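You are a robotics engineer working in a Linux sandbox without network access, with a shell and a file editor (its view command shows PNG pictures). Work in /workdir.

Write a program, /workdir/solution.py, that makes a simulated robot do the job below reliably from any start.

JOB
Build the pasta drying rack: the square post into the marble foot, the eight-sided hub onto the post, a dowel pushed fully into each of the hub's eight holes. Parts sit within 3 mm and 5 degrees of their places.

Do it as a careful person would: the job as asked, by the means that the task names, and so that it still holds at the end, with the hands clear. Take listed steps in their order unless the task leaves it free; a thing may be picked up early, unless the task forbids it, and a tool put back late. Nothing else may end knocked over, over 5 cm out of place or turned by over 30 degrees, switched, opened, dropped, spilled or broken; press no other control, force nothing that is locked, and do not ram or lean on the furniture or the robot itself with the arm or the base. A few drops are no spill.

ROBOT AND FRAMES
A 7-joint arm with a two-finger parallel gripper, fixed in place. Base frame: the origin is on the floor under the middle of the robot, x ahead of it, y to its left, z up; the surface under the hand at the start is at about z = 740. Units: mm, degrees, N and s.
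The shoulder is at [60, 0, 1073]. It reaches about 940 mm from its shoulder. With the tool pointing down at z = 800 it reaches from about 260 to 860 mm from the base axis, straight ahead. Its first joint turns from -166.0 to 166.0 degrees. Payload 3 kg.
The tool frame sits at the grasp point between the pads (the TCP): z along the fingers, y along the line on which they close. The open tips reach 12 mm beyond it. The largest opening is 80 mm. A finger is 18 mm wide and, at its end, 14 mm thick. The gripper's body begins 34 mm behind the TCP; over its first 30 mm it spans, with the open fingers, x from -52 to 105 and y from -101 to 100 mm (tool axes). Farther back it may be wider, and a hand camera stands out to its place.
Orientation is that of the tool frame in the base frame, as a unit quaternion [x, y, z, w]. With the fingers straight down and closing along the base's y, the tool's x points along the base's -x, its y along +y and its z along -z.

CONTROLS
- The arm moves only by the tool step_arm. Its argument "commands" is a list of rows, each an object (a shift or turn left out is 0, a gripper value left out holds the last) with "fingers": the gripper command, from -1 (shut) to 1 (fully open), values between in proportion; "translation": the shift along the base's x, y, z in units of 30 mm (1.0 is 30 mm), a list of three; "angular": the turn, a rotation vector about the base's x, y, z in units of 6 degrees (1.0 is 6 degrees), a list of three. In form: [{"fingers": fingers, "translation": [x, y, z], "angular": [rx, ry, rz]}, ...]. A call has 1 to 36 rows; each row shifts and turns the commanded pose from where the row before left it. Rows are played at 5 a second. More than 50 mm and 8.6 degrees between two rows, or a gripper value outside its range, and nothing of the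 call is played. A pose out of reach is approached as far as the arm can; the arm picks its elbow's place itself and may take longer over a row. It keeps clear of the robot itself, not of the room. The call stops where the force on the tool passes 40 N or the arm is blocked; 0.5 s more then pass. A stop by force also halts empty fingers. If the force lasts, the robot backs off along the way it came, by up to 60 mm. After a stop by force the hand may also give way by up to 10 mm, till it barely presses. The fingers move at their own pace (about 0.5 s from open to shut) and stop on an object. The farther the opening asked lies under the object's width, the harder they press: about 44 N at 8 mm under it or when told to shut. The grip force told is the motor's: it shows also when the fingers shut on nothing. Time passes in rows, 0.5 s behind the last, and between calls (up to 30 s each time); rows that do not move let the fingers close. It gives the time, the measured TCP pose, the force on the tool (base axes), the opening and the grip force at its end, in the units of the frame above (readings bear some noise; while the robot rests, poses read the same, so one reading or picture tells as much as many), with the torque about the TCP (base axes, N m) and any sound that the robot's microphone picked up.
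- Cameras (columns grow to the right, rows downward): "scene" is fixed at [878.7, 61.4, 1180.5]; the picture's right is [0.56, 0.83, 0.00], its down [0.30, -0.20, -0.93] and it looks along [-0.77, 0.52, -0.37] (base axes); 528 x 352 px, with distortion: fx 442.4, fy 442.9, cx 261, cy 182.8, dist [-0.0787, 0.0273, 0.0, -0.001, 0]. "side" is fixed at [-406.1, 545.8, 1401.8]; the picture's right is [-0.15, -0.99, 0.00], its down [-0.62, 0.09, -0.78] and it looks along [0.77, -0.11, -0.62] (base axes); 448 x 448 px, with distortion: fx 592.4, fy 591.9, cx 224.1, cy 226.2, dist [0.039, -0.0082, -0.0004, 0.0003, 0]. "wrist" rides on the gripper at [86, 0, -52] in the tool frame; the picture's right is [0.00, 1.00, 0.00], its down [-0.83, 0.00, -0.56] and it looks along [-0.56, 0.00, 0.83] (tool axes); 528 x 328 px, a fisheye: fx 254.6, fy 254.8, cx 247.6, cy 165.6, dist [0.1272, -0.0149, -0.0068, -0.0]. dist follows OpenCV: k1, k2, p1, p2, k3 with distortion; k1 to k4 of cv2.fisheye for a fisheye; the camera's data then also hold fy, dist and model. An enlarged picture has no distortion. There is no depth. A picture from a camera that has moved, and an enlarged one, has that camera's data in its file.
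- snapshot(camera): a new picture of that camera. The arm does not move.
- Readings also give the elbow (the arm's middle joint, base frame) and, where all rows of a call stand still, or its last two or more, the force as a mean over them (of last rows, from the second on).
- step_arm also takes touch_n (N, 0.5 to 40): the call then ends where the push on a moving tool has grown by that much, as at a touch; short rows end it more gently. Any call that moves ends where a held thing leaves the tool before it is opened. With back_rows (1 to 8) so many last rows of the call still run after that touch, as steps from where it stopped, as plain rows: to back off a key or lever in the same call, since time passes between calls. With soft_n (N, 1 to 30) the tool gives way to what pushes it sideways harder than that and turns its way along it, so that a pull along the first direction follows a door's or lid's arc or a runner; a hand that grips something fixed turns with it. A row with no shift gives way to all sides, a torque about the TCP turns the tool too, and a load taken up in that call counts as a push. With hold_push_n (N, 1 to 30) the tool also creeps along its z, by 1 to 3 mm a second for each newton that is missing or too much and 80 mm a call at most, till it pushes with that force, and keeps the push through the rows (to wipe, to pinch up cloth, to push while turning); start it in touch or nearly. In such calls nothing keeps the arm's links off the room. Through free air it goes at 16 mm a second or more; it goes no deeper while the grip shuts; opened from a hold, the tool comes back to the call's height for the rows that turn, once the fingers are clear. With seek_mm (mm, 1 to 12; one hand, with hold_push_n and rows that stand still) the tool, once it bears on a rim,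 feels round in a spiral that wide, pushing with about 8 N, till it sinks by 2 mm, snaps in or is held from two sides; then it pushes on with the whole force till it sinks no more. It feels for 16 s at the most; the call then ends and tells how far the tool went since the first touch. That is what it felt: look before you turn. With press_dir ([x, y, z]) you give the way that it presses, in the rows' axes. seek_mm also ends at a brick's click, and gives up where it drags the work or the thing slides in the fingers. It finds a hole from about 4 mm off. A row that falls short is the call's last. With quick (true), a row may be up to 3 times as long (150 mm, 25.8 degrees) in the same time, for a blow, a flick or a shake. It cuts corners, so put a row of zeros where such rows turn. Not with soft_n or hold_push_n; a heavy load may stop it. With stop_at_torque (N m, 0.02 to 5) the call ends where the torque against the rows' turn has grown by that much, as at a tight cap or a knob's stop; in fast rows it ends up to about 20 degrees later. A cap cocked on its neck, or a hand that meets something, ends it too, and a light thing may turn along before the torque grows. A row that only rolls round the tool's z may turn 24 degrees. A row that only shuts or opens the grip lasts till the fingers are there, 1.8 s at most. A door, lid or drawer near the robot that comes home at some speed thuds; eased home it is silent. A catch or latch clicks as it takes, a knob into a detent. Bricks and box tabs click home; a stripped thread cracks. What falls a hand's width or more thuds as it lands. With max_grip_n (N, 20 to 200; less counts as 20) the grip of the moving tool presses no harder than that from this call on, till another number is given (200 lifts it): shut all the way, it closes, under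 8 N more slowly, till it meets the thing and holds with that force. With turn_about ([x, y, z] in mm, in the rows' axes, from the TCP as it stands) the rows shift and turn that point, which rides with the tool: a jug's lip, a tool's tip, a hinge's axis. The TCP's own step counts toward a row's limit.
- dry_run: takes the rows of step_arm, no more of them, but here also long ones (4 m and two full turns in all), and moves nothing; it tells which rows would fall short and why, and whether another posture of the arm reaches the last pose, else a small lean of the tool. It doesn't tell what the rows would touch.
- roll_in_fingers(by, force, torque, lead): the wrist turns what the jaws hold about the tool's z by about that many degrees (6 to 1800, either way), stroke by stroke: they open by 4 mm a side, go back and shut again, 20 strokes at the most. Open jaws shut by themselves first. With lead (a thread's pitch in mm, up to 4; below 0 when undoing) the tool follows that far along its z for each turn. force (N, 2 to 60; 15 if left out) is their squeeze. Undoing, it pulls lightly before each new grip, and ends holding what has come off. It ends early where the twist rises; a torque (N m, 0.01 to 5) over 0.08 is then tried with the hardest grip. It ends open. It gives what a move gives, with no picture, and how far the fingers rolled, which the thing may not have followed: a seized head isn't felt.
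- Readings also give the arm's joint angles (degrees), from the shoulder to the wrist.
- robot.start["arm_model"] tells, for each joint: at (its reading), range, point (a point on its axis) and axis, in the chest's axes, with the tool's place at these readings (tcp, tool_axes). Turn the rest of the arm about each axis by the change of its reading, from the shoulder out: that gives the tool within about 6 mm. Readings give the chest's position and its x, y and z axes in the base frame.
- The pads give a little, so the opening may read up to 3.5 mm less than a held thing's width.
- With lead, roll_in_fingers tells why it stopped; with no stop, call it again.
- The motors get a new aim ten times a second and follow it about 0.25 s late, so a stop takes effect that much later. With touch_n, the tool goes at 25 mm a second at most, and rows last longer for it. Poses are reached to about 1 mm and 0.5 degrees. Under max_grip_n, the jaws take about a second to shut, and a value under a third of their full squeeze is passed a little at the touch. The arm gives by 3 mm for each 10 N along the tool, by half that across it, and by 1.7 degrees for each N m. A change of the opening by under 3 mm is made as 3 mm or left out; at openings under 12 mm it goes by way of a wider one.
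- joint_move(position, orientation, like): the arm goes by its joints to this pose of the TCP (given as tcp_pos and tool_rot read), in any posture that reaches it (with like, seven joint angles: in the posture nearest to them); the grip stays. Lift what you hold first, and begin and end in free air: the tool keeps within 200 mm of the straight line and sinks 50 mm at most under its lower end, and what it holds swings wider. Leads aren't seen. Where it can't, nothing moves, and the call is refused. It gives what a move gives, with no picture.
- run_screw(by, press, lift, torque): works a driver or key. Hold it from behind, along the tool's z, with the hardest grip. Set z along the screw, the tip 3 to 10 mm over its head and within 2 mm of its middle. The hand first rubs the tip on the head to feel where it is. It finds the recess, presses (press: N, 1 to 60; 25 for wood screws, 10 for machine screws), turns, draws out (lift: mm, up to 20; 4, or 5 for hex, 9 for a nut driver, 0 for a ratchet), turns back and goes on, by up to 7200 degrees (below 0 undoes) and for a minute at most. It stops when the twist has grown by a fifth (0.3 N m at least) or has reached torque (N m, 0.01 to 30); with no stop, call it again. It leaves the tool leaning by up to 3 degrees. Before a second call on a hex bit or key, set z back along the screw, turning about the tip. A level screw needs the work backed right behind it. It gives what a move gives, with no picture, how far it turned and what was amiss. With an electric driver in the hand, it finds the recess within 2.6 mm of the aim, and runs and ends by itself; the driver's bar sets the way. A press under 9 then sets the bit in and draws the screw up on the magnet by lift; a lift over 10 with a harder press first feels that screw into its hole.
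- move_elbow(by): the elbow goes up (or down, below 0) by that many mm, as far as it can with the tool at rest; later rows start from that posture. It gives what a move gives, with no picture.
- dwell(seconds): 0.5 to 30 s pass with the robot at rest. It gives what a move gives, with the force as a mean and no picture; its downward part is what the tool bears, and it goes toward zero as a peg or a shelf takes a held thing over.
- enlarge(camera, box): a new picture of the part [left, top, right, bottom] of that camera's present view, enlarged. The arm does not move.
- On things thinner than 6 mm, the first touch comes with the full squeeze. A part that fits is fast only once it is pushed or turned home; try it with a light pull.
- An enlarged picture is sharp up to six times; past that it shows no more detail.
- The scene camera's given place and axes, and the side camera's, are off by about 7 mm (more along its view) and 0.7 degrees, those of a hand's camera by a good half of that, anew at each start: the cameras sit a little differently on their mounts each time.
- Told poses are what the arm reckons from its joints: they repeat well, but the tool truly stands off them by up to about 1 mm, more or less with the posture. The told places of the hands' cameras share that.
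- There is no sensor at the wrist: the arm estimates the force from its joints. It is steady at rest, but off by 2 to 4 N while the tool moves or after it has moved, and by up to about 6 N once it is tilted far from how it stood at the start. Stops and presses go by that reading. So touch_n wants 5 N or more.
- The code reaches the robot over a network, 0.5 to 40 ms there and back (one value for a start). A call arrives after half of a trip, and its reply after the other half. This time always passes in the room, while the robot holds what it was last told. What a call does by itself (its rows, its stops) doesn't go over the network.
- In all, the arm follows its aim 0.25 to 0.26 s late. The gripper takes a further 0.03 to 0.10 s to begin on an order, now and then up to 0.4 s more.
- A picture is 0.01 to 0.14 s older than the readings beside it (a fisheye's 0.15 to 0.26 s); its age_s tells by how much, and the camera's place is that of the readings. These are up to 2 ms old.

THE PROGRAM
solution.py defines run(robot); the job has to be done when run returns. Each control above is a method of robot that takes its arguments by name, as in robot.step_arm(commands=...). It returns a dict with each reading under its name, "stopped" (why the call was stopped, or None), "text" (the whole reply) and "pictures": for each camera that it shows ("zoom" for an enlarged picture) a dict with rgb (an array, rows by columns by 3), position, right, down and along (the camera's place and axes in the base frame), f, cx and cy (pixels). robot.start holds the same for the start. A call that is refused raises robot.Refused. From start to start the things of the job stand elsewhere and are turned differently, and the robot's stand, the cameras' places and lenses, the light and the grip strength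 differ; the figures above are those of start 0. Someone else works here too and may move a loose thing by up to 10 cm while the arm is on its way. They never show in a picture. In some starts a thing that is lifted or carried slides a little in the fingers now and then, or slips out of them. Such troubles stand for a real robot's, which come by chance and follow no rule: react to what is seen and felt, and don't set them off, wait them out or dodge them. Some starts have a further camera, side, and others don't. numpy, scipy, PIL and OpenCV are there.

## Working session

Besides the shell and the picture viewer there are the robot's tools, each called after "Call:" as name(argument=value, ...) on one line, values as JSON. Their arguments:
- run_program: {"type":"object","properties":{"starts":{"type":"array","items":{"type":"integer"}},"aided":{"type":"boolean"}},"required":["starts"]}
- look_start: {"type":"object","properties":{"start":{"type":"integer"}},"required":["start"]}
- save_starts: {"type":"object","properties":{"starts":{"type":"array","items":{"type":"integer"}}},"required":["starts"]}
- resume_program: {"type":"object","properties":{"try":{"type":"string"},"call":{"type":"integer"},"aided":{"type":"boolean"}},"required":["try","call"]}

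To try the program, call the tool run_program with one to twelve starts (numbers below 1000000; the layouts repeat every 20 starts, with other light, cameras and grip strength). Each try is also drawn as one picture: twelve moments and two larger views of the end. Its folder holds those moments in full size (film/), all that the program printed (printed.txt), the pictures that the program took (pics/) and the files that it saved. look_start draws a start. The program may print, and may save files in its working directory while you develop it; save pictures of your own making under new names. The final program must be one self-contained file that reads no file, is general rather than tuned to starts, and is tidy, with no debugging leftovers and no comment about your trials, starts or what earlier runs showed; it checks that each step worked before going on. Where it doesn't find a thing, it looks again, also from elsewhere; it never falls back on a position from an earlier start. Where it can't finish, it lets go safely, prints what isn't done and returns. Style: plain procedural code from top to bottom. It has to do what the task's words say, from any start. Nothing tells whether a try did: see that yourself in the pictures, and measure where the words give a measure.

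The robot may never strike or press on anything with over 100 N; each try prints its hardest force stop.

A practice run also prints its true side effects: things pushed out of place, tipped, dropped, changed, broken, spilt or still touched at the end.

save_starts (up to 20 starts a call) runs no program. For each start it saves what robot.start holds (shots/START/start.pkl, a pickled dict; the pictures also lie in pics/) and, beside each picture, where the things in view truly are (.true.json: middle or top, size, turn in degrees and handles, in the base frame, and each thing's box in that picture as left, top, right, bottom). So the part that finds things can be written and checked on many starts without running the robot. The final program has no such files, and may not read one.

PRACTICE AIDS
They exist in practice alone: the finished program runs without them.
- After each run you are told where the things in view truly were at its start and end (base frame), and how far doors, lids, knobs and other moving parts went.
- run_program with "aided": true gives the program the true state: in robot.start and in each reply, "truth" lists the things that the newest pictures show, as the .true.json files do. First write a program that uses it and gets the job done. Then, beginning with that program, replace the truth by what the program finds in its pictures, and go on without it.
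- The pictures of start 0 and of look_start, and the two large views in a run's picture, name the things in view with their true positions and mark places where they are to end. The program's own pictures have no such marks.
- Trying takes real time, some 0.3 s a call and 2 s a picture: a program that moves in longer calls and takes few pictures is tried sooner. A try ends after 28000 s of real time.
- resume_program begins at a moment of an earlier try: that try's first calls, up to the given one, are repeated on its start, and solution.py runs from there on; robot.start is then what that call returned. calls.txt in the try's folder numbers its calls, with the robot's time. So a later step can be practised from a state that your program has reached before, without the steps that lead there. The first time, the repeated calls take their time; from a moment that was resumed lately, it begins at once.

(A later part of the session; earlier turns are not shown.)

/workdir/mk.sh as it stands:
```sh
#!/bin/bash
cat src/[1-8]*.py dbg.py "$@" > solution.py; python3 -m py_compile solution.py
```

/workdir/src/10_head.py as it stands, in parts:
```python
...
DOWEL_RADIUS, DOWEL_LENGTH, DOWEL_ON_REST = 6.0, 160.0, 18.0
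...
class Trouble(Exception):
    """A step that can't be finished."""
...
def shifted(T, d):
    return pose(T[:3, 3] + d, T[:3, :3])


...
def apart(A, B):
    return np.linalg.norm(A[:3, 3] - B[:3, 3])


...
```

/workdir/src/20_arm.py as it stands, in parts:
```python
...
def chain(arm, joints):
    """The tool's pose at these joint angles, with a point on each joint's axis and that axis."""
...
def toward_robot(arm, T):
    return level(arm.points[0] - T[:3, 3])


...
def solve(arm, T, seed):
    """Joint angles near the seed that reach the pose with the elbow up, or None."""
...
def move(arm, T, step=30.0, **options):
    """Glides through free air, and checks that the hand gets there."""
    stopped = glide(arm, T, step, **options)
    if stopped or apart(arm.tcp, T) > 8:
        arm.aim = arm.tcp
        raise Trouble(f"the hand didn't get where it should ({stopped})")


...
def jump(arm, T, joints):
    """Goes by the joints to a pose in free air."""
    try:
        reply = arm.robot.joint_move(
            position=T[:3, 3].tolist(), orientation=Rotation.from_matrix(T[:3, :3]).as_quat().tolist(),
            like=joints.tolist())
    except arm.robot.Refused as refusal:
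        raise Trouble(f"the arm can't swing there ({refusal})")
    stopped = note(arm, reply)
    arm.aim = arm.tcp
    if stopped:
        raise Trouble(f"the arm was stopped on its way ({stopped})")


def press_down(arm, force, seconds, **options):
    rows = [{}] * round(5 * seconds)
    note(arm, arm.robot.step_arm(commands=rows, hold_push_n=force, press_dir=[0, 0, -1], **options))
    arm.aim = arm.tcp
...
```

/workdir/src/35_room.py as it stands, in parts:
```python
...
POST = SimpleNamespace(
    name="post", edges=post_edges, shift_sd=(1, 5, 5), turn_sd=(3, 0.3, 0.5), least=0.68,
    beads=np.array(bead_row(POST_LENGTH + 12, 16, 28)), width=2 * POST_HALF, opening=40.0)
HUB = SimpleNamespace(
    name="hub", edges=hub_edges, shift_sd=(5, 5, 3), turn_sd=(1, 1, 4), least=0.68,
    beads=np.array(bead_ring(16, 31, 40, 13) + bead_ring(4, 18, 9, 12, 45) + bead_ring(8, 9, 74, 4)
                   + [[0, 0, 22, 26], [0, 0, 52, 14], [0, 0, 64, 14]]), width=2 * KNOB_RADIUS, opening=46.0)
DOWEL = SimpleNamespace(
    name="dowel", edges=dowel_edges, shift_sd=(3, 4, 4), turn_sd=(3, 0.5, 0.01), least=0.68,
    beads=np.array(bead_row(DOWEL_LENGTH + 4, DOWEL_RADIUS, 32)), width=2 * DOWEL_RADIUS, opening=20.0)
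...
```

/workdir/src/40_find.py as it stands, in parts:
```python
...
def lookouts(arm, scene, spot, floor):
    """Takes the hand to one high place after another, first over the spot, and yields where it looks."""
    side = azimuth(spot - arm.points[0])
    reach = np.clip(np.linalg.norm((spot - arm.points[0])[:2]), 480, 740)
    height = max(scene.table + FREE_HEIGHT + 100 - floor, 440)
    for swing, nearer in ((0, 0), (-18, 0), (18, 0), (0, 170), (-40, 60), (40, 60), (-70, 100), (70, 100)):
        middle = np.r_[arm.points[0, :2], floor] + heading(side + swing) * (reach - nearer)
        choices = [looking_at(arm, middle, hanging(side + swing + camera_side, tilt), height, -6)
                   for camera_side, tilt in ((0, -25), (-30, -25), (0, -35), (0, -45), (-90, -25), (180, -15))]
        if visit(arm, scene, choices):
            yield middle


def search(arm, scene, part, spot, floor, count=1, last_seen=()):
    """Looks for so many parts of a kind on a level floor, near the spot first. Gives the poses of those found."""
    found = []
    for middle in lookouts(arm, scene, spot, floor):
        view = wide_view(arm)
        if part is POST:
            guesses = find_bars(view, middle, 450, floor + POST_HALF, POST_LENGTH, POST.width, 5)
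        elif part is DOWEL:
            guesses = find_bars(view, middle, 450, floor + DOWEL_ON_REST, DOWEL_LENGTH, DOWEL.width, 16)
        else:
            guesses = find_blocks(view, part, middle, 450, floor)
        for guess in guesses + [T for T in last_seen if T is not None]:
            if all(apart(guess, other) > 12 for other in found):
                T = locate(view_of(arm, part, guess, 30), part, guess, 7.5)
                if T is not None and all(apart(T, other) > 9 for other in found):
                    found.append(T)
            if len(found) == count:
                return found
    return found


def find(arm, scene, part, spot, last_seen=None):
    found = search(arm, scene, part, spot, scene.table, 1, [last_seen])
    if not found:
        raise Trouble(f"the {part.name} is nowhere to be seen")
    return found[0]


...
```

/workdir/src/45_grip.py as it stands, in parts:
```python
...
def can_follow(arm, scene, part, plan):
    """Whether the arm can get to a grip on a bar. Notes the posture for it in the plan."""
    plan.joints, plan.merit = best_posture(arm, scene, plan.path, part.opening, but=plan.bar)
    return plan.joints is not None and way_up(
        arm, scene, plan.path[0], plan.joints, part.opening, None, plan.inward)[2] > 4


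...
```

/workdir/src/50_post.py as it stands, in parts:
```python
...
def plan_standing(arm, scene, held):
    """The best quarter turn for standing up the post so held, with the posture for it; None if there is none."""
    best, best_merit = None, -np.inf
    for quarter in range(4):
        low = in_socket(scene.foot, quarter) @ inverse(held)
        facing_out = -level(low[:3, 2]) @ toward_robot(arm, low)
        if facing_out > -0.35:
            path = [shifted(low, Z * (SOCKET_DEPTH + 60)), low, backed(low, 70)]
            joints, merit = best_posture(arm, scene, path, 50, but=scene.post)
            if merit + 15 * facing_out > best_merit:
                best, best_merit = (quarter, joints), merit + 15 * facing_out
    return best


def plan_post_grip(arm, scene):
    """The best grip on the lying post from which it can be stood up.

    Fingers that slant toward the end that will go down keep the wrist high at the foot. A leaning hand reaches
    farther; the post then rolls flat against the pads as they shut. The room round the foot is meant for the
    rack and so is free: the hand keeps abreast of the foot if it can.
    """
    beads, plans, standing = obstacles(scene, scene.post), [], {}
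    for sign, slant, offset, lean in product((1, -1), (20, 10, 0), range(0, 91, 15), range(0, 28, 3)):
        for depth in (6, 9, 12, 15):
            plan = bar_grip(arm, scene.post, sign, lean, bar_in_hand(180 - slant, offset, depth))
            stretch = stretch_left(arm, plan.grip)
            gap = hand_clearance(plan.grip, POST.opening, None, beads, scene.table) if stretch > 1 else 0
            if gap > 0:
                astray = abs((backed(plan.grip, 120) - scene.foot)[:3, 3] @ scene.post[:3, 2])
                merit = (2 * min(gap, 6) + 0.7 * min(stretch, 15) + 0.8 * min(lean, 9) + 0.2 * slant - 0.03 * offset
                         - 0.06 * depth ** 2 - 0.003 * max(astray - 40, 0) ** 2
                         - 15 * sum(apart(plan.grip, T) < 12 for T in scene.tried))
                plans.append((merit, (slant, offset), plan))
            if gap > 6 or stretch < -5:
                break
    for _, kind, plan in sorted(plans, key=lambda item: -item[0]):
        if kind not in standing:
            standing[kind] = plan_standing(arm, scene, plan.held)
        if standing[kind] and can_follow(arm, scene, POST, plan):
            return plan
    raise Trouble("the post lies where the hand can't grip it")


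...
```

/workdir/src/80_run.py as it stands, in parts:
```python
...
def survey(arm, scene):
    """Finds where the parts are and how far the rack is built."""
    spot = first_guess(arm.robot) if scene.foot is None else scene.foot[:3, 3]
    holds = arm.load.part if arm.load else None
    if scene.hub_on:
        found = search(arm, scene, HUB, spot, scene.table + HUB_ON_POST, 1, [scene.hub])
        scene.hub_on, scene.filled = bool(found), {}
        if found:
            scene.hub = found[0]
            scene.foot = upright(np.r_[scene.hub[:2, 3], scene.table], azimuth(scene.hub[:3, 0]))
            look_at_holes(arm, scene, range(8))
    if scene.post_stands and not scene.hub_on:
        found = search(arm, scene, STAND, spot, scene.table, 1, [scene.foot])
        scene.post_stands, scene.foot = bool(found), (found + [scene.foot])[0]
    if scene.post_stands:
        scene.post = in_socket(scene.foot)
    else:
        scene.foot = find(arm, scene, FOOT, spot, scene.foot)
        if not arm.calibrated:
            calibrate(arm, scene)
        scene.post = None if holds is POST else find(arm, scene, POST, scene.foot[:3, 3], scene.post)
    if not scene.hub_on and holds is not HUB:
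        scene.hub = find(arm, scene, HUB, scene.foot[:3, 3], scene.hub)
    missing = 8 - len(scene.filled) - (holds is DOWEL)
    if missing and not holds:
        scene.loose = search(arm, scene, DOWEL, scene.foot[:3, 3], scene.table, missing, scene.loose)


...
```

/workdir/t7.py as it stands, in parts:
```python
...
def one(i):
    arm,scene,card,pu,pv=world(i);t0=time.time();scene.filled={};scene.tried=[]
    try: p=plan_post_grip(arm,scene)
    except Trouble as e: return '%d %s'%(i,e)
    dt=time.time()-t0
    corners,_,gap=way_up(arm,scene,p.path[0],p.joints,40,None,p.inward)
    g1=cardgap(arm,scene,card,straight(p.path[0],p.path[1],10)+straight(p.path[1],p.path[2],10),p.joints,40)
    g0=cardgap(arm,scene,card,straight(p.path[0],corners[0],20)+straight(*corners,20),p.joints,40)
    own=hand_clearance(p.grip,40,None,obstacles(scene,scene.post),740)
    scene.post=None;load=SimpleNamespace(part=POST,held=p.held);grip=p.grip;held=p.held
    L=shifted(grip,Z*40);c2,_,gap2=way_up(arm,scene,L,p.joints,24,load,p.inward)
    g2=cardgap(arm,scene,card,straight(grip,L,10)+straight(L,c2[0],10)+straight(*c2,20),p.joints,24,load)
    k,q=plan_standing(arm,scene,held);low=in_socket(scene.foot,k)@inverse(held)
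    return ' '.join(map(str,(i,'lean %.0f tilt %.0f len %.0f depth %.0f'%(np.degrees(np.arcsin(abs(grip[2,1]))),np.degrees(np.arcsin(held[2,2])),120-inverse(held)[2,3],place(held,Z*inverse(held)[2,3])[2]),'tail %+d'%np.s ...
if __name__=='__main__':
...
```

```bash
cd /workdir/runs/014_start0; head -50 log.txt | cut -c1-260; grep -n joint_move calls.txt | head -8 | cut -c1-300
```

```text
[0 0s] == survey cpu 1
[2 8s]    jump [ 198.  501. 1140.] like [  75.  -19.   -0.  137.   -0.   37. -180.] got [  76.  -19.   -2.  137.   -1.   37. -179.]
[5 10s]   locate foot [236.7 618.1 743.5] z[0.001, -0.002, 1.0] x50.3 moved [ 0.4 -0.4  2.6] q 0.85 d001 TRUE  foot [235.0, 616.0, 767.0] yaw -130.0 tilt 0
[7 12s]   locate foot [237.2 619.1 751.2] z[0.001, -0.004, 1.0] x50.2 moved [0.5 1.  7.7] q 0.99 d002 TRUE  foot [235.0, 616.0, 767.0] yaw -130.0 tilt 0
[9 15s]   locate foot [237.8 619.1 749.9] z[0.001, -0.007, 1.0] x50.4 moved [ 0.6 -0.  -1.3] q 0.94 d003 TRUE  foot [235.0, 616.0, 767.0] yaw -130.0 tilt 0
[11 17s]   locate foot [241.7 615.  747.4] z[-0.003, -0.006, 1.0] x50.5 moved [ 4.  -4.1 -2.5] q 0.93 d004 TRUE  foot [235.0, 616.0, 767.0] yaw -130.0 tilt 0
[13 20s]   locate foot [239.2 611.7 749.2] z[-0.003, -0.007, 1.0] x50.4 moved [-2.6 -3.4  1.7] q 0.90 d005 TRUE  foot [235.0, 616.0, 767.0] yaw -130.0 tilt 0
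[15 23s]   locate foot [230.4 606.8 743.2] z[-0.004, 0.0, 1.0] x50.2 moved [-8.8 -4.9 -6. ] q 0.78 d006 TRUE  foot [235.0, 616.0, 767.0] yaw -130.0 tilt 0
[17 26s]   locate foot [227.8 615.3 745.8] z[-0.004, 0.004, 1.0] x50.2 moved [-2.5  8.5  2.6] q 0.86 d007 TRUE  foot [235.0, 616.0, 767.0] yaw -130.0 tilt 0
[19 28s]   locate foot [231.6 608.6 746.9] z[-0.003, 0.005, 1.0] x50.2 moved [ 3.7 -6.6  1. ] q 0.89 d008 TRUE  foot [235.0, 616.0, 767.0] yaw -130.0 tilt 0
[21 30s]   locate foot [231.5 607.7 746.3] z[-0.003, 0.006, 1.0] x50.3 moved [-0.  -0.9 -0.6] q 0.91 d009 TRUE  foot [235.0, 616.0, 767.0] yaw -130.0 tilt 0
[21 30s]   mount [-2.24  0.79 10.66] [-0.29  0.13  0.29] foot [235.  614.9 739.6] z[0.0, 0.0, 1.0] x50.1 misfit 0.61 TRUE  foot [235.0, 616.0, 767.0] yaw -130.0 tilt 0
[24 39s]    jump [ 202.  500. 1140.] like [  74.  -19.   -0.  137.   -0.   37. -180.] got [  74.  -19.   -0.  137.    0.   36. -180.]
[27 42s]   locate post [428.7 650.9 752.4] z[-0.635, 0.772, -0.008] x-163.7 moved [-2.2 -0.1  0.8] q 0.91 d010 TRUE  post [430.0, 653.0, 752.0] yaw -49.0 tilt 90
[29 42s]   locate hub [ 95.3 535.1 738.3] z[-0.001, 0.0, 1.0] x-2.2 moved [ 1.1 -0.7  1.3] q 0.96 d011 TRUE d hub [97.0, 537.0, 779.0] yaw 43.0 tilt 0
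[31 42s]   locate dowel [311.9 413.  756.4] z[-0.611, 0.792, -0.007] x127.6 moved [-1.  -1.9 -1.2] q 0.91 d012 TRUE dowel [313.0, 416.0, 758.0] yaw 38.0 tilt 90
[32 42s]   locate dowel [284.8 392.4 756.7] z[-0.611, 0.792, -0.007] x127.6 moved [-0.2 -2.6 -0.9] q 0.87 d013 TRUE dowel [286.0, 395.0, 758.0] yaw 38.0 tilt 90
[33 42s]   locate dowel [447.5 516.9 755.4] z[-0.609, 0.793, -0.008] x127.5 moved [ 2.6 -2.1 -2.2] q 0.91 d014 TRUE dowel [448.0, 520.0, 758.0] yaw 38.0 tilt 90
[34 42s]   locate dowel [257.8 371.1 756.2] z[-0.613, 0.79, -0.011] x127.6 moved [-1.1 -1.8 -1.4] q 0.85 d015 TRUE dowel [259.0, 375.0, 758.0] yaw 38.0 tilt 90
[35 42s]   locate dowel [420.3 496.2 755.2] z[-0.609, 0.793, -0.0] x127.5 moved [ 11.3 -16.8  -2.4] q 0.95 d016 TRUE dowel [421.0, 499.0, 758.0] yaw 38.0 tilt 90
[36 42s]   locate dowel [339.1 433.8 756.4] z[-0.61, 0.792, -0.009] x127.6 moved [ 2.1 -1.2 -1.2] q 0.89 d017 TRUE dowel [340.0, 437.0, 758.0] yaw 38.0 tilt 90
[37 42s]   locate dowel [393.4 474.7 753.8] z[-0.609, 0.793, -0.0] x127.5 moved [ 6.4 -8.3 -3.8] q 0.95 d018 TRUE dowel [394.0, 479.0, 758.0] yaw 38.0 tilt 90
[38 42s]   locate dowel None  q 0.45 d019 TRUE  post [430.0, 653.0, 752.0] yaw -49.0 tilt 90
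[39 42s]   locate dowel None  q 0.42 d020 TRUE dowel [313.0, 416.0, 758.0] yaw 38.0 tilt 90
[40 42s]   locate dowel None  q 0.35 d021 TRUE dowel [394.0, 479.0, 758.0] yaw 38.0 tilt 90
[41 42s]   locate dowel [366.4 453.1 752.6] z[-0.609, 0.793, 0.0] x-52.5 moved [ 15.4 -13.8  -5. ] q 0.92 d022 TRUE dowel [367.0, 458.0, 758.0] yaw 38.0 tilt 90
[41 42s] == pick_post cpu 5
[41 42s]   plan grip [425.2 653.4 763.6] z[0.298, -0.208, -0.932] x127.2 held [ 0.  0. 12.] z[-0.94, 0.0, 0.342] x180.0 q [101.  52. -40.  92.  12.  51. 115.] merit -6
[44 49s] !! TROUBLE the arm can't swing there (it found no way there; nothing moved) ['run', 'build', 'pick_post', 'close_in', 'travel', 'jump']
[44 49s] == survey cpu 6
[47 51s]   locate foot [234.2 613.2 736. ] z[-0.004, 0.0, 1.0] x50.2 moved [ 0.8 -1.   1.2] q 0.87 d023 TRUE  foot [235.0, 616.0, 767.0] yaw -130.0 tilt 0
[49 51s]   locate post [428.7 650.9 752.5] z[-0.635, 0.772, -0.008] x-163.4 moved [-3.5 -0.3  0.9] q 0.92 d024 TRUE  post [430.0, 653.0, 752.0] yaw -49.0 tilt 90
[51 51s]   locate hub [ 95.6 535.2 739.1] z[0.002, 0.002, 1.0] x-2.2 moved [0.3 0.1 0.8] q 0.96 d025 TRUE d hub [97.0, 537.0, 779.0] yaw 43.0 tilt 0
[53 51s]   locate dowel [447.5 516.9 755.6] z[-0.609, 0.793, -0.008] x127.5 moved [ 1.2 -0.3 -2. ] q 0.91 d026 TRUE dowel [448.0, 520.0, 758.0] yaw 38.0 tilt 90
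[54 51s]   locate dowel [420.1 496.5 756.7] z[-0.609, 0.793, -0.006] x127.5 moved [-0.1 -0.7 -0.9] q 0.91 d027 TRUE dowel [421.0, 499.0, 758.0] yaw 38.0 tilt 90
[55 51s]   locate dowel [257.4 370.  754.1] z[-0.608, 0.794, 0.0] x-53.8 moved [ 13.1 -23.2  -3.5] q 0.92 d028 TRUE dowel [259.0, 375.0, 758.0] yaw 38.0 tilt 90
[56 51s]   locate dowel [393.2 475.5 756.1] z[-0.61, 0.793, -0.006] x127.5 moved [-1.1 -1.7 -1.5] q 0.90 d029 TRUE dowel [394.0, 479.0, 758.0] yaw 38.0 tilt 90
[57 51s]   locate dowel None  q 0.45 d030 TRUE  post [430.0, 653.0, 752.0] yaw -49.0 tilt 90
[58 51s]   locate dowel None  q 0.57 d031 TRUE dowel [286.0, 395.0, 758.0] yaw 38.0 tilt 90
[59 51s]   locate dowel None  q 0.40 d032 TRUE dowel [313.0, 416.0, 758.0] yaw 38.0 tilt 90
[60 51s]   locate dowel None  q 0.47 d033 TRUE dowel [394.0, 479.0, 758.0] yaw 38.0 tilt 90
[61 51s]   locate dowel None  q 0.42 d034 TRUE  post [430.0, 653.0, 752.0] yaw -49.0 tilt 90
[62 51s]   locate dowel [311.9 412.7 756. ] z[-0.61, 0.792, -0.007] x127.6 moved [-0.  -0.3 -0.4] q 0.90 d035 TRUE dowel [313.0, 416.0, 758.0] yaw 38.0 tilt 90
[63 51s]   locate dowel [284.7 391.3 755. ] z[-0.611, 0.792, -0.007] x127.6 moved [-0.1 -1.1 -1.7] q 0.90 d036 TRUE dowel [286.0, 395.0, 758.0] yaw 38.0 tilt 90
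[64 51s]   locate dowel None  q 0.65 d037 TRUE dowel [340.0, 437.0, 758.0] yaw 38.0 tilt 90
[65 51s]   locate dowel [366.3 452.9 752.1] z[-0.607, 0.795, 0.0] x-54.4 moved [-0.1 -0.3 -0.4] q 0.90 d038 TRUE dowel [367.0, 458.0, 758.0] yaw 38.0 tilt 90
[67 58s]    jump [ 349.  432. 1140.] like [  56.  -19.   -0.  137.   -0.   37. -180.] got [  57.  -19.   -1.  137.   -0.   37. -180.]
[70 61s]   locate dowel [338.7 435.8 758.1] z[-0.611, 0.792, -0.003] x127.6 moved [ 1.5 -1.5  0.5] q 0.79 d039 TRUE dowel [340.0, 437.0, 758.0] yaw 38.0 tilt 90
[70 61s] == pick_post cpu 10
[70 61s]   plan grip [425.2 653.4 763.7] z[0.298, -0.208, -0.932] x127.2 held [ 0.  0. 12.] z[-0.94, 0.0, 0.342] x180.0 q [101.  52. -40.  92.  12.  51. 115.] merit -6
2:2 8.1 s joint_move
24:24 38.6 s joint_move
66:66 58.1 s joint_move
72:72 68.1 s joint_move
117:117 90.2 s joint_move
123:123 100.7 s joint_move
```

```bash
cd /workdir/runs/014_start0; cat ../../mont.py; ls pics | head -30 | tr '\n' ' '; python3 ../../mont.py ../../tmp/a.png 3 pics/*_wrist.png 2>/dev/null; python3 - <<'E'
import glob,os
w=sorted(glob.glob('pics/*_wrist.png'));print(w[:12])
E
python3 ../../mont.py ../../tmp/a.png 3 d012* d018* d022* d031* d037* d039*
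```

```text
import sys,cv2,numpy as np
out,cols=sys.argv[1],int(sys.argv[2]); fs=sys.argv[3:]
import os
sc=float(os.environ.get('SC',1))
ims=[cv2.imread(f) for f in fs]
ims=[cv2.resize(i,None,fx=sc,fy=sc,interpolation=cv2.INTER_AREA) for i in ims]
H=max(i.shape[0] for i in ims);W=max(i.shape[1] for i in ims)
M=np.zeros((H*((len(ims)+cols-1)//cols),W*cols,3),np.uint8)
for k,im in enumerate(ims):
    cv2.putText(im,os.path.basename(fs[k])[:-4],(3,14),0,0.5,(0,0,255),1)
    M[k//cols*H:k//cols*H+im.shape[0],k%cols*W:k%cols*W+im.shape[1]]=im
cv2.imwrite(out,M)
000_scene.json 000_scene.png 000_side.json 000_side.png 000_wrist.json 000_wrist.png 005_wrist.json 005_wrist.png 006_zoom.json 006_zoom.png 008_zoom.json 008_zoom.png 011_zoom.json 011_zoom.png 013_zoom.json 013_zoom.png 016_zoom.json 016_zoom.png 018_zoom.json 018_zoom.png 021_zoom.json 021_zoom.png 023_zoom.json 023_zoom.png 025_zoom.json 025_zoom.png 032_wrist.json 032_wrist.png 033_zoom.json 033_zoom.png ['pics/000_wrist.png', 'pics/005_wrist.png', 'pics/032_wrist.png', 'pics/034_wrist.png', 'pics/036_wrist.png', 'pics/054_wrist.png', 'pics/056_wrist.png', 'pics/058_wrist.png', 'pics/060_wrist.png', 'pics/079_wrist.png', 'pics/087_wrist.png', 'pics/089_wrist.png']
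```

View /workdir/tmp/a.png

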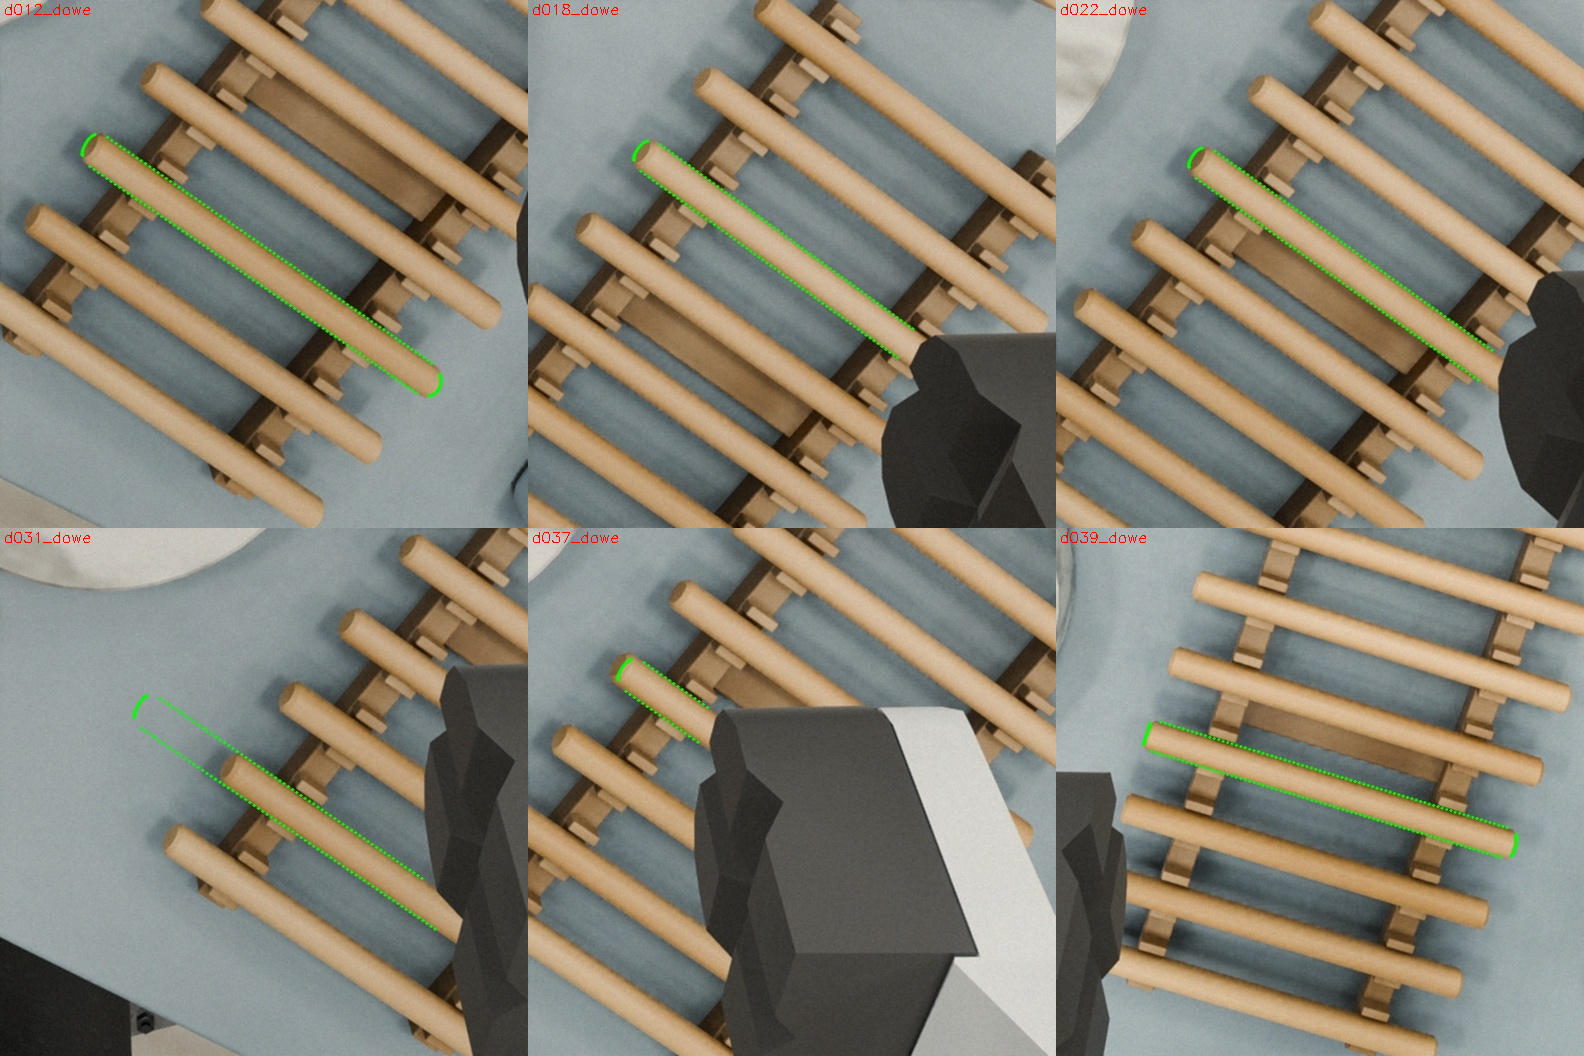

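```bash
cd /workdir; cat > ed.py <<'E'
def sub(path,a,b):
    path='/workdir/'+path;s=open(path).read(); assert s.count(a)==1,(path,a,s.count(a)); open(path,'w').write(s.replace(a,b))
E
python3 - <<'E'
from ed import sub
sub('src/20_arm.py','''    """Goes by the joints to a pose in free air."""
    try:
        reply = arm.robot.joint_move(
            position=T[:3, 3].tolist(), orientation=Rotation.from_matrix(T[:3, :3]).as_quat().tolist(),
            like=joints.tolist())
''','''    """Goes by the joints to a pose in free air.

    Where the last joint would end near its stop, rows make the end of the turn: there the elbow helps out.
    """
    goal, to_middle = T, arm.range[6].mean() - joints[6]
    if abs(to_middle) > np.ptp(arm.range[6]) / 2 - 18:
        eased = np.r_[joints[:6], joints[6] + np.sign(to_middle) * (20 + abs(joints[2]))]
        T = chain(arm, eased)[0]
        for _ in range(4):
            eased = eased if eased is None else solve(arm, T, eased)
        T, joints = (goal, joints) if eased is None else (T, eased)
    try:
        reply = arm.robot.joint_move(
            position=T[:3, 3].tolist(), orientation=Rotation.from_matrix(T[:3, :3]).as_quat().tolist(),
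            like=joints.tolist())
''')
sub('src/20_arm.py','''        raise Trouble(f"the arm was stopped on its way ({stopped})")
''','''        raise Trouble(f"the arm was stopped on its way ({stopped})")
    if T is not goal:
        move(arm, goal, 8)
''')
sub('src/50_post.py','''    for _, kind, plan in sorted(plans, key=lambda item: -item[0]):
        if kind not in standing:
            standing[kind] = plan_standing(arm, scene, plan.held)
        if standing[kind] and can_follow(arm, scene, POST, plan):
            return plan
    raise Trouble("the post lies where the hand can't grip it")
''','''    best, best_merit = None, -np.inf
    for merit, kind, plan in sorted(plans, key=lambda item: -item[0]):
        if merit > best_merit:
            if kind not in standing:
                standing[kind] = plan_standing(arm, scene, plan.held)
            if standing[kind] and can_follow(arm, scene, POST, plan):
                merit -= 0.2 * abs(plan.joints[2])
                best, best_merit = (plan, merit) if merit > best_merit else (best, best_merit)
    if best is None:
        raise Trouble("the post lies where the hand can't grip it")
    return best
''')
sub('src/40_find.py','height, -6)','height, -10)')
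sub('src/40_find.py','''                if T is not None and all(apart(T, other) > 9 for other in found):
                    found.append(T)
''','''                if T is not None and all(apart(T, other) > 9 for other in found):
                    ray, lower = T[:3, 3] - view.camera[:3, 3], floor + DOWEL_ON_REST - T[2, 3]
                    found.append(shifted(T, ray * lower / ray[2]) if part is DOWEL and abs(lower) < 7 else T)
''')
sub('src/80_run.py','''        scene.post = None if holds is POST else find(arm, scene, POST, scene.foot[:3, 3], scene.post)
    if not scene.hub_on and holds is not HUB:
        scene.hub = find(arm, scene, HUB, scene.foot[:3, 3], scene.hub)
    missing = 8 - len(scene.filled) - (holds is DOWEL)
    if missing and not holds:
        scene.loose = search(arm, scene, DOWEL, scene.foot[:3, 3], scene.table, missing, scene.loose)
''','''    spot = scene.foot[:3, 3] + toward_robot(arm, scene.foot) * 60
    if not scene.post_stands and holds is not POST:
        scene.post = find(arm, scene, POST, spot, scene.post)
    if not scene.hub_on and holds is not HUB:
        scene.hub = find(arm, scene, HUB, spot, scene.hub)
    if len(scene.filled) < 8 and not holds:
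        scene.loose = search(arm, scene, DOWEL, spot, scene.table, 8 - len(scene.filled), scene.loose)
''')
sub('t7.py',"'stand',q.round()","'q',p.joints.round(),'stand',q.round()")
E
python3 t7.py; ./mk.sh
```

```text
0 lean 6 tilt 0 len 180 depth 9 tail +1 v 348 stretch 45 own 5.5 up 36 36 card 71 10 6 q [ 80.  42. -13.  96.  10.  37. 112.] stand [ 104.   11.  -23.  132. -141.   57.  -19.] dir -24 213 11.5s
1 lean 12 tilt 0 len 150 depth 12 tail -1 v 355 stretch 16 own 4.5 up 42 24 card 89 33 26 q [ 51.  45.  -1.  92.  -2.  32. -81.] stand [21. 44. 21. 89. 76. 84. 50.] dir 77 77 0.6s
2 lean 6 tilt 0 len 135 depth 9 tail -1 v 369 stretch 16 own 5.5 up 30 24 card 102 36 32 q [ 69.  45.  -1.  88.  -3.  41. -64.] stand [ 56.  31.   0. 110. 105.  78.  38.] dir 56 103 1.0s
3 lean 6 tilt 0 len 150 depth 9 tail +1 v 405 stretch 24 own 5.5 up 38 31 card 120 56 52 q [ 69.  43.  -3.  92.   1.  38. 104.] stand [  85.   19.   -1.  126. -126.   67.  -28.] dir -37 258 3.4s
4 lean 3 tilt 10 len 212 depth 9 tail +1 v 382 stretch 57 own 5.7 up 46 25 card 139 73 58 q [ 73.  39. -11. 101.  -6.  41. 109.] stand [36. 28. 16. 99. 70. 87. 54.] dir 82 107 3.1s
5 lean 6 tilt 0 len 120 depth 9 tail -1 v 400 stretch 17 own 5.5 up 33 34 card 114 48 45 q [ 67.  45.  -1.  89.  -2.  40. -69.] stand [  86.   21.   -5.  127. -138.   64.  -19.] dir -28 245 1.0s
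6 lean 6 tilt 0 len 120 depth 9 tail -1 v 332 stretch 38 own 5.5 up 45 40 card 66 11 7 q [ 54.  41.  -1.  96.  -2.  37. -75.] stand [ 22.  33.  21. 112.  83.  82.  38.] dir 71 112 1.5s
7 lean 6 tilt 0 len 165 depth 9 tail +1 v 349 stretch 29 own 5.5 up 33 25 card 83 23 19 q [ 69.  43.  -7.  93.   5.  38. 108.] stand [  77.   17.   -1.  125. -136.   60.  -25.] dir -29 202 3.3s
8 lean 3 tilt 10 len 152 depth 9 tail +1 v 352 stretch 138 own 5.7 up 50 22 card 87 30 22 q [ 65.  27.  -8. 121. -13.  31. 107.] stand [ 27.  21.  14. 118.  71.  87.  41.] dir 81 67 2.3s
9 lean 15 tilt 0 len 150 depth 15 tail -1 v 328 stretch 6 own 6.1 up 56 29 card 65 12 5 q [ 56.  46.  -1.  89.  -2.  29. -81.] stand [  72.   22.   -4.  120. -150.   54.  -17.] dir -19 210 0.4s
10 lean 6 tilt 0 len 120 depth 9 tail -1 v 390 stretch 75 own 5.5 up 32 26 card 104 39 35 q [ 64.  36.  -1. 105.  -3.  33. -65.] stand [ 27.  31.  21. 115.  86.  80.  36.] dir 68 89 1.7s
11 lean 6 tilt 0 len 120 depth 9 tail -1 v 356 stretch 87 own 5.5 up 49 42 card 70 5 3 q [ 71.  35.  -1. 108.  -3.  32. -64.] stand [ 39.  25.  19. 124.  91.  80.  32.] dir 63 105 2.4s
12 lean 9 tilt 0 len 120 depth 12 tail -1 v 396 stretch 17 own 6.7 up 32 22 card 115 49 45 q [ 70.  45.  -1.  91.  -3.  36. -72.] stand [ 60.  29.   0. 115. 117.  71.  32.] dir 45 122 0.8s
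13 lean 15 tilt 0 len 135 depth 15 tail -1 v 354 stretch 7 own 2.1 up 46 25 card 85 29 20 q [ 59.  46.  -1.  89.  -3.  29. -79.] stand [29. 49. 22. 83. 73. 84. 52.] dir 78 70 0.5s
14 lean 6 tilt 0 len 165 depth 9 tail +1 v 384 stretch 21 own 5.5 up 39 21 card 97 34 31 q [ 64.  44.  -0.  92.  -1.  39. 101.] stand [  78.   18.   -1.  124. -136.   60.  -26.] dir -29 212 1.7s
15 lean 18 tilt 0 len 195 depth 15 tail -1 v 317 stretch 11 own 4.3 up 54 29 card 75 25 23 q [ 61.  46.  -3.  91.  -6.  26. -70.] stand [  72.   19.   -2.  116. -159.   47.  -15.] dir -13 210 0.4s
16 lean 6 tilt 0 len 165 depth 9 tail +1 v 368 stretch 64 own 5.5 up 41 31 card 87 22 -999 q [ 73.  38.  -8. 103.   5.  34. 108.] stand [ 36.  35.  17. 101.  73.  94.  46.] dir 84 66 9.2s
17 lean 6 tilt 0 len 120 depth 9 tail -1 v 344 stretch 36 own 5.5 up 42 27 card 82 27 23 q [ 60.  42.  -1.  95.  -3.  38. -66.] stand [ 26.  29.  21. 118.  89.  79.  34.] dir 65 139 1.1s
18 lean 12 tilt 0 len 120 depth 12 tail -1 v 350 stretch 6 own 4.1 up 54 16 card 89 31 23 q [ 62.  47.  -1.  88.  -3.  34. -76.] stand [51. 43. -1. 91. 98. 83. 45.] dir 64 76 0.9s
19 lean 12 tilt 0 len 165 depth 12 tail +1 v 369 stretch 12 own 4.1 up 45 23 card 94 30 23 q [55. 45. -1. 91. -1. 32. 96.] stand [  68.   19.   -4.  121. -151.   53.  -17.] dir -18 206 0.7s
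```

Call:
run_program(starts=[0], aided=true)

```text
start 0: the program ran to its end; ended at 300 s after 331 calls; force stops 0; side effects: none; picture: runs/015_start0/film.png
truly, at the start (base frame, mm): marble foot middle [235.0, 616.0, 767.0], turned -130.0 degrees; square post middle [430.0, 653.0, 752.0], turned -49.0 degrees; eight-sided hub middle [97.0, 537.0, 779.0], turned 43.0 degrees; dowel middle [259.0, 375.0, 758.0], turned 38.0 degrees; dowel middle [286.0, 395.0, 758.0], turned 38.0 degrees; dowel middle [313.0, 416.0, 758.0], turned 38.0 degrees; dowel middle [340.0, 437.0, 758.0], turned 38.0 degrees; dowel middle [367.0, 458.0, 758.0], turned 38.0 degrees; dowel middle [394.0, 479.0, 758.0], turned 38.0 degrees; dowel middle [421.0, 499.0, 758.0], turned 38.0 degrees; dowel middle [448.0, 520.0, 758.0], turned 38.0 degrees; dowel rest middle [354.0, 448.0, 749.0], turned -52.0 degrees; whey pan middle [474.0, 290.0, 751.0], turned 45.0 degrees
truly, at the end (base frame, mm): marble foot middle [235.0, 616.0, 767.0], turned -130.0 degrees; square post middle [430.0, 653.0, 752.0], turned -49.0 degrees; eight-sided hub middle [97.0, 537.0, 779.0], turned 43.0 degrees; dowel middle [259.0, 375.0, 758.0], turned 38.0 degrees; dowel middle [286.0, 395.0, 758.0], turned 38.0 degrees; dowel middle [313.0, 416.0, 758.0], turned 38.0 degrees; dowel middle [340.0, 437.0, 758.0], turned 38.0 degrees; dowel middle [367.0, 458.0, 758.0], turned 38.0 degrees; dowel middle [394.0, 479.0, 758.0], turned 38.0 degrees; dowel middle [421.0, 499.0, 758.0], turned 38.0 degrees; dowel middle [448.0, 520.0, 758.0], turned 38.0 degrees; dowel rest middle [354.0, 448.0, 749.0], turned -52.0 degrees
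truly, parts that move: brown mailer right inner wall turns from 90 (shut) to 0 (open) degrees: 0 at the start, 0 to 0 on the way, 0 at the end; brown mailer right wall top turns from 90 (shut) to 0 (open) degrees: 0 at the start, 0 to 0 on the way, 0 at the end; brown mailer right outer wall turns from 90 (shut) to 0 (open) degrees: -0 at the start, -0 to -0 on the way, -0 at the end; brown mailer right back ear turns from 90 (shut) to 0 (open) degrees: 0 at the start, 0 to 0 on the way, 0 at the end; brown mailer right lid wing turns from 90 (shut) to 0 (open) degrees: 0 at the start, 0 to 0 on the way, 0 at the end
Trouble: the arm can't swing there (it found no way there; nothing moved).
Trouble: the arm can't swing there (it found no way there; nothing moved).
Trouble: the arm can't swing there (it found no way there; nothing moved).
Trouble: the arm can't swing there (it found no way there; nothing moved).
Trouble: the arm can't swing there (it found no way there; nothing moved).
Trouble: the arm can't swing there (it found no way there; nothing moved).
Trouble: the arm can't swing there (it found no way there; nothing moved).
Trouble: the arm can't swing there (it found no way there; nothing moved).
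Trouble: the arm can't swing there (it found no way there; nothing moved).
Trouble: the arm can't swing there (it found no way there; nothing moved).
Trouble: the arm can't swing there (it found no way there; nothing moved).
Trouble: the arm can't swing there (it found no way there; nothing moved).
Not done: the post isn't in the foot; the hub isn't on the post; 8 holes have no dowel.
```

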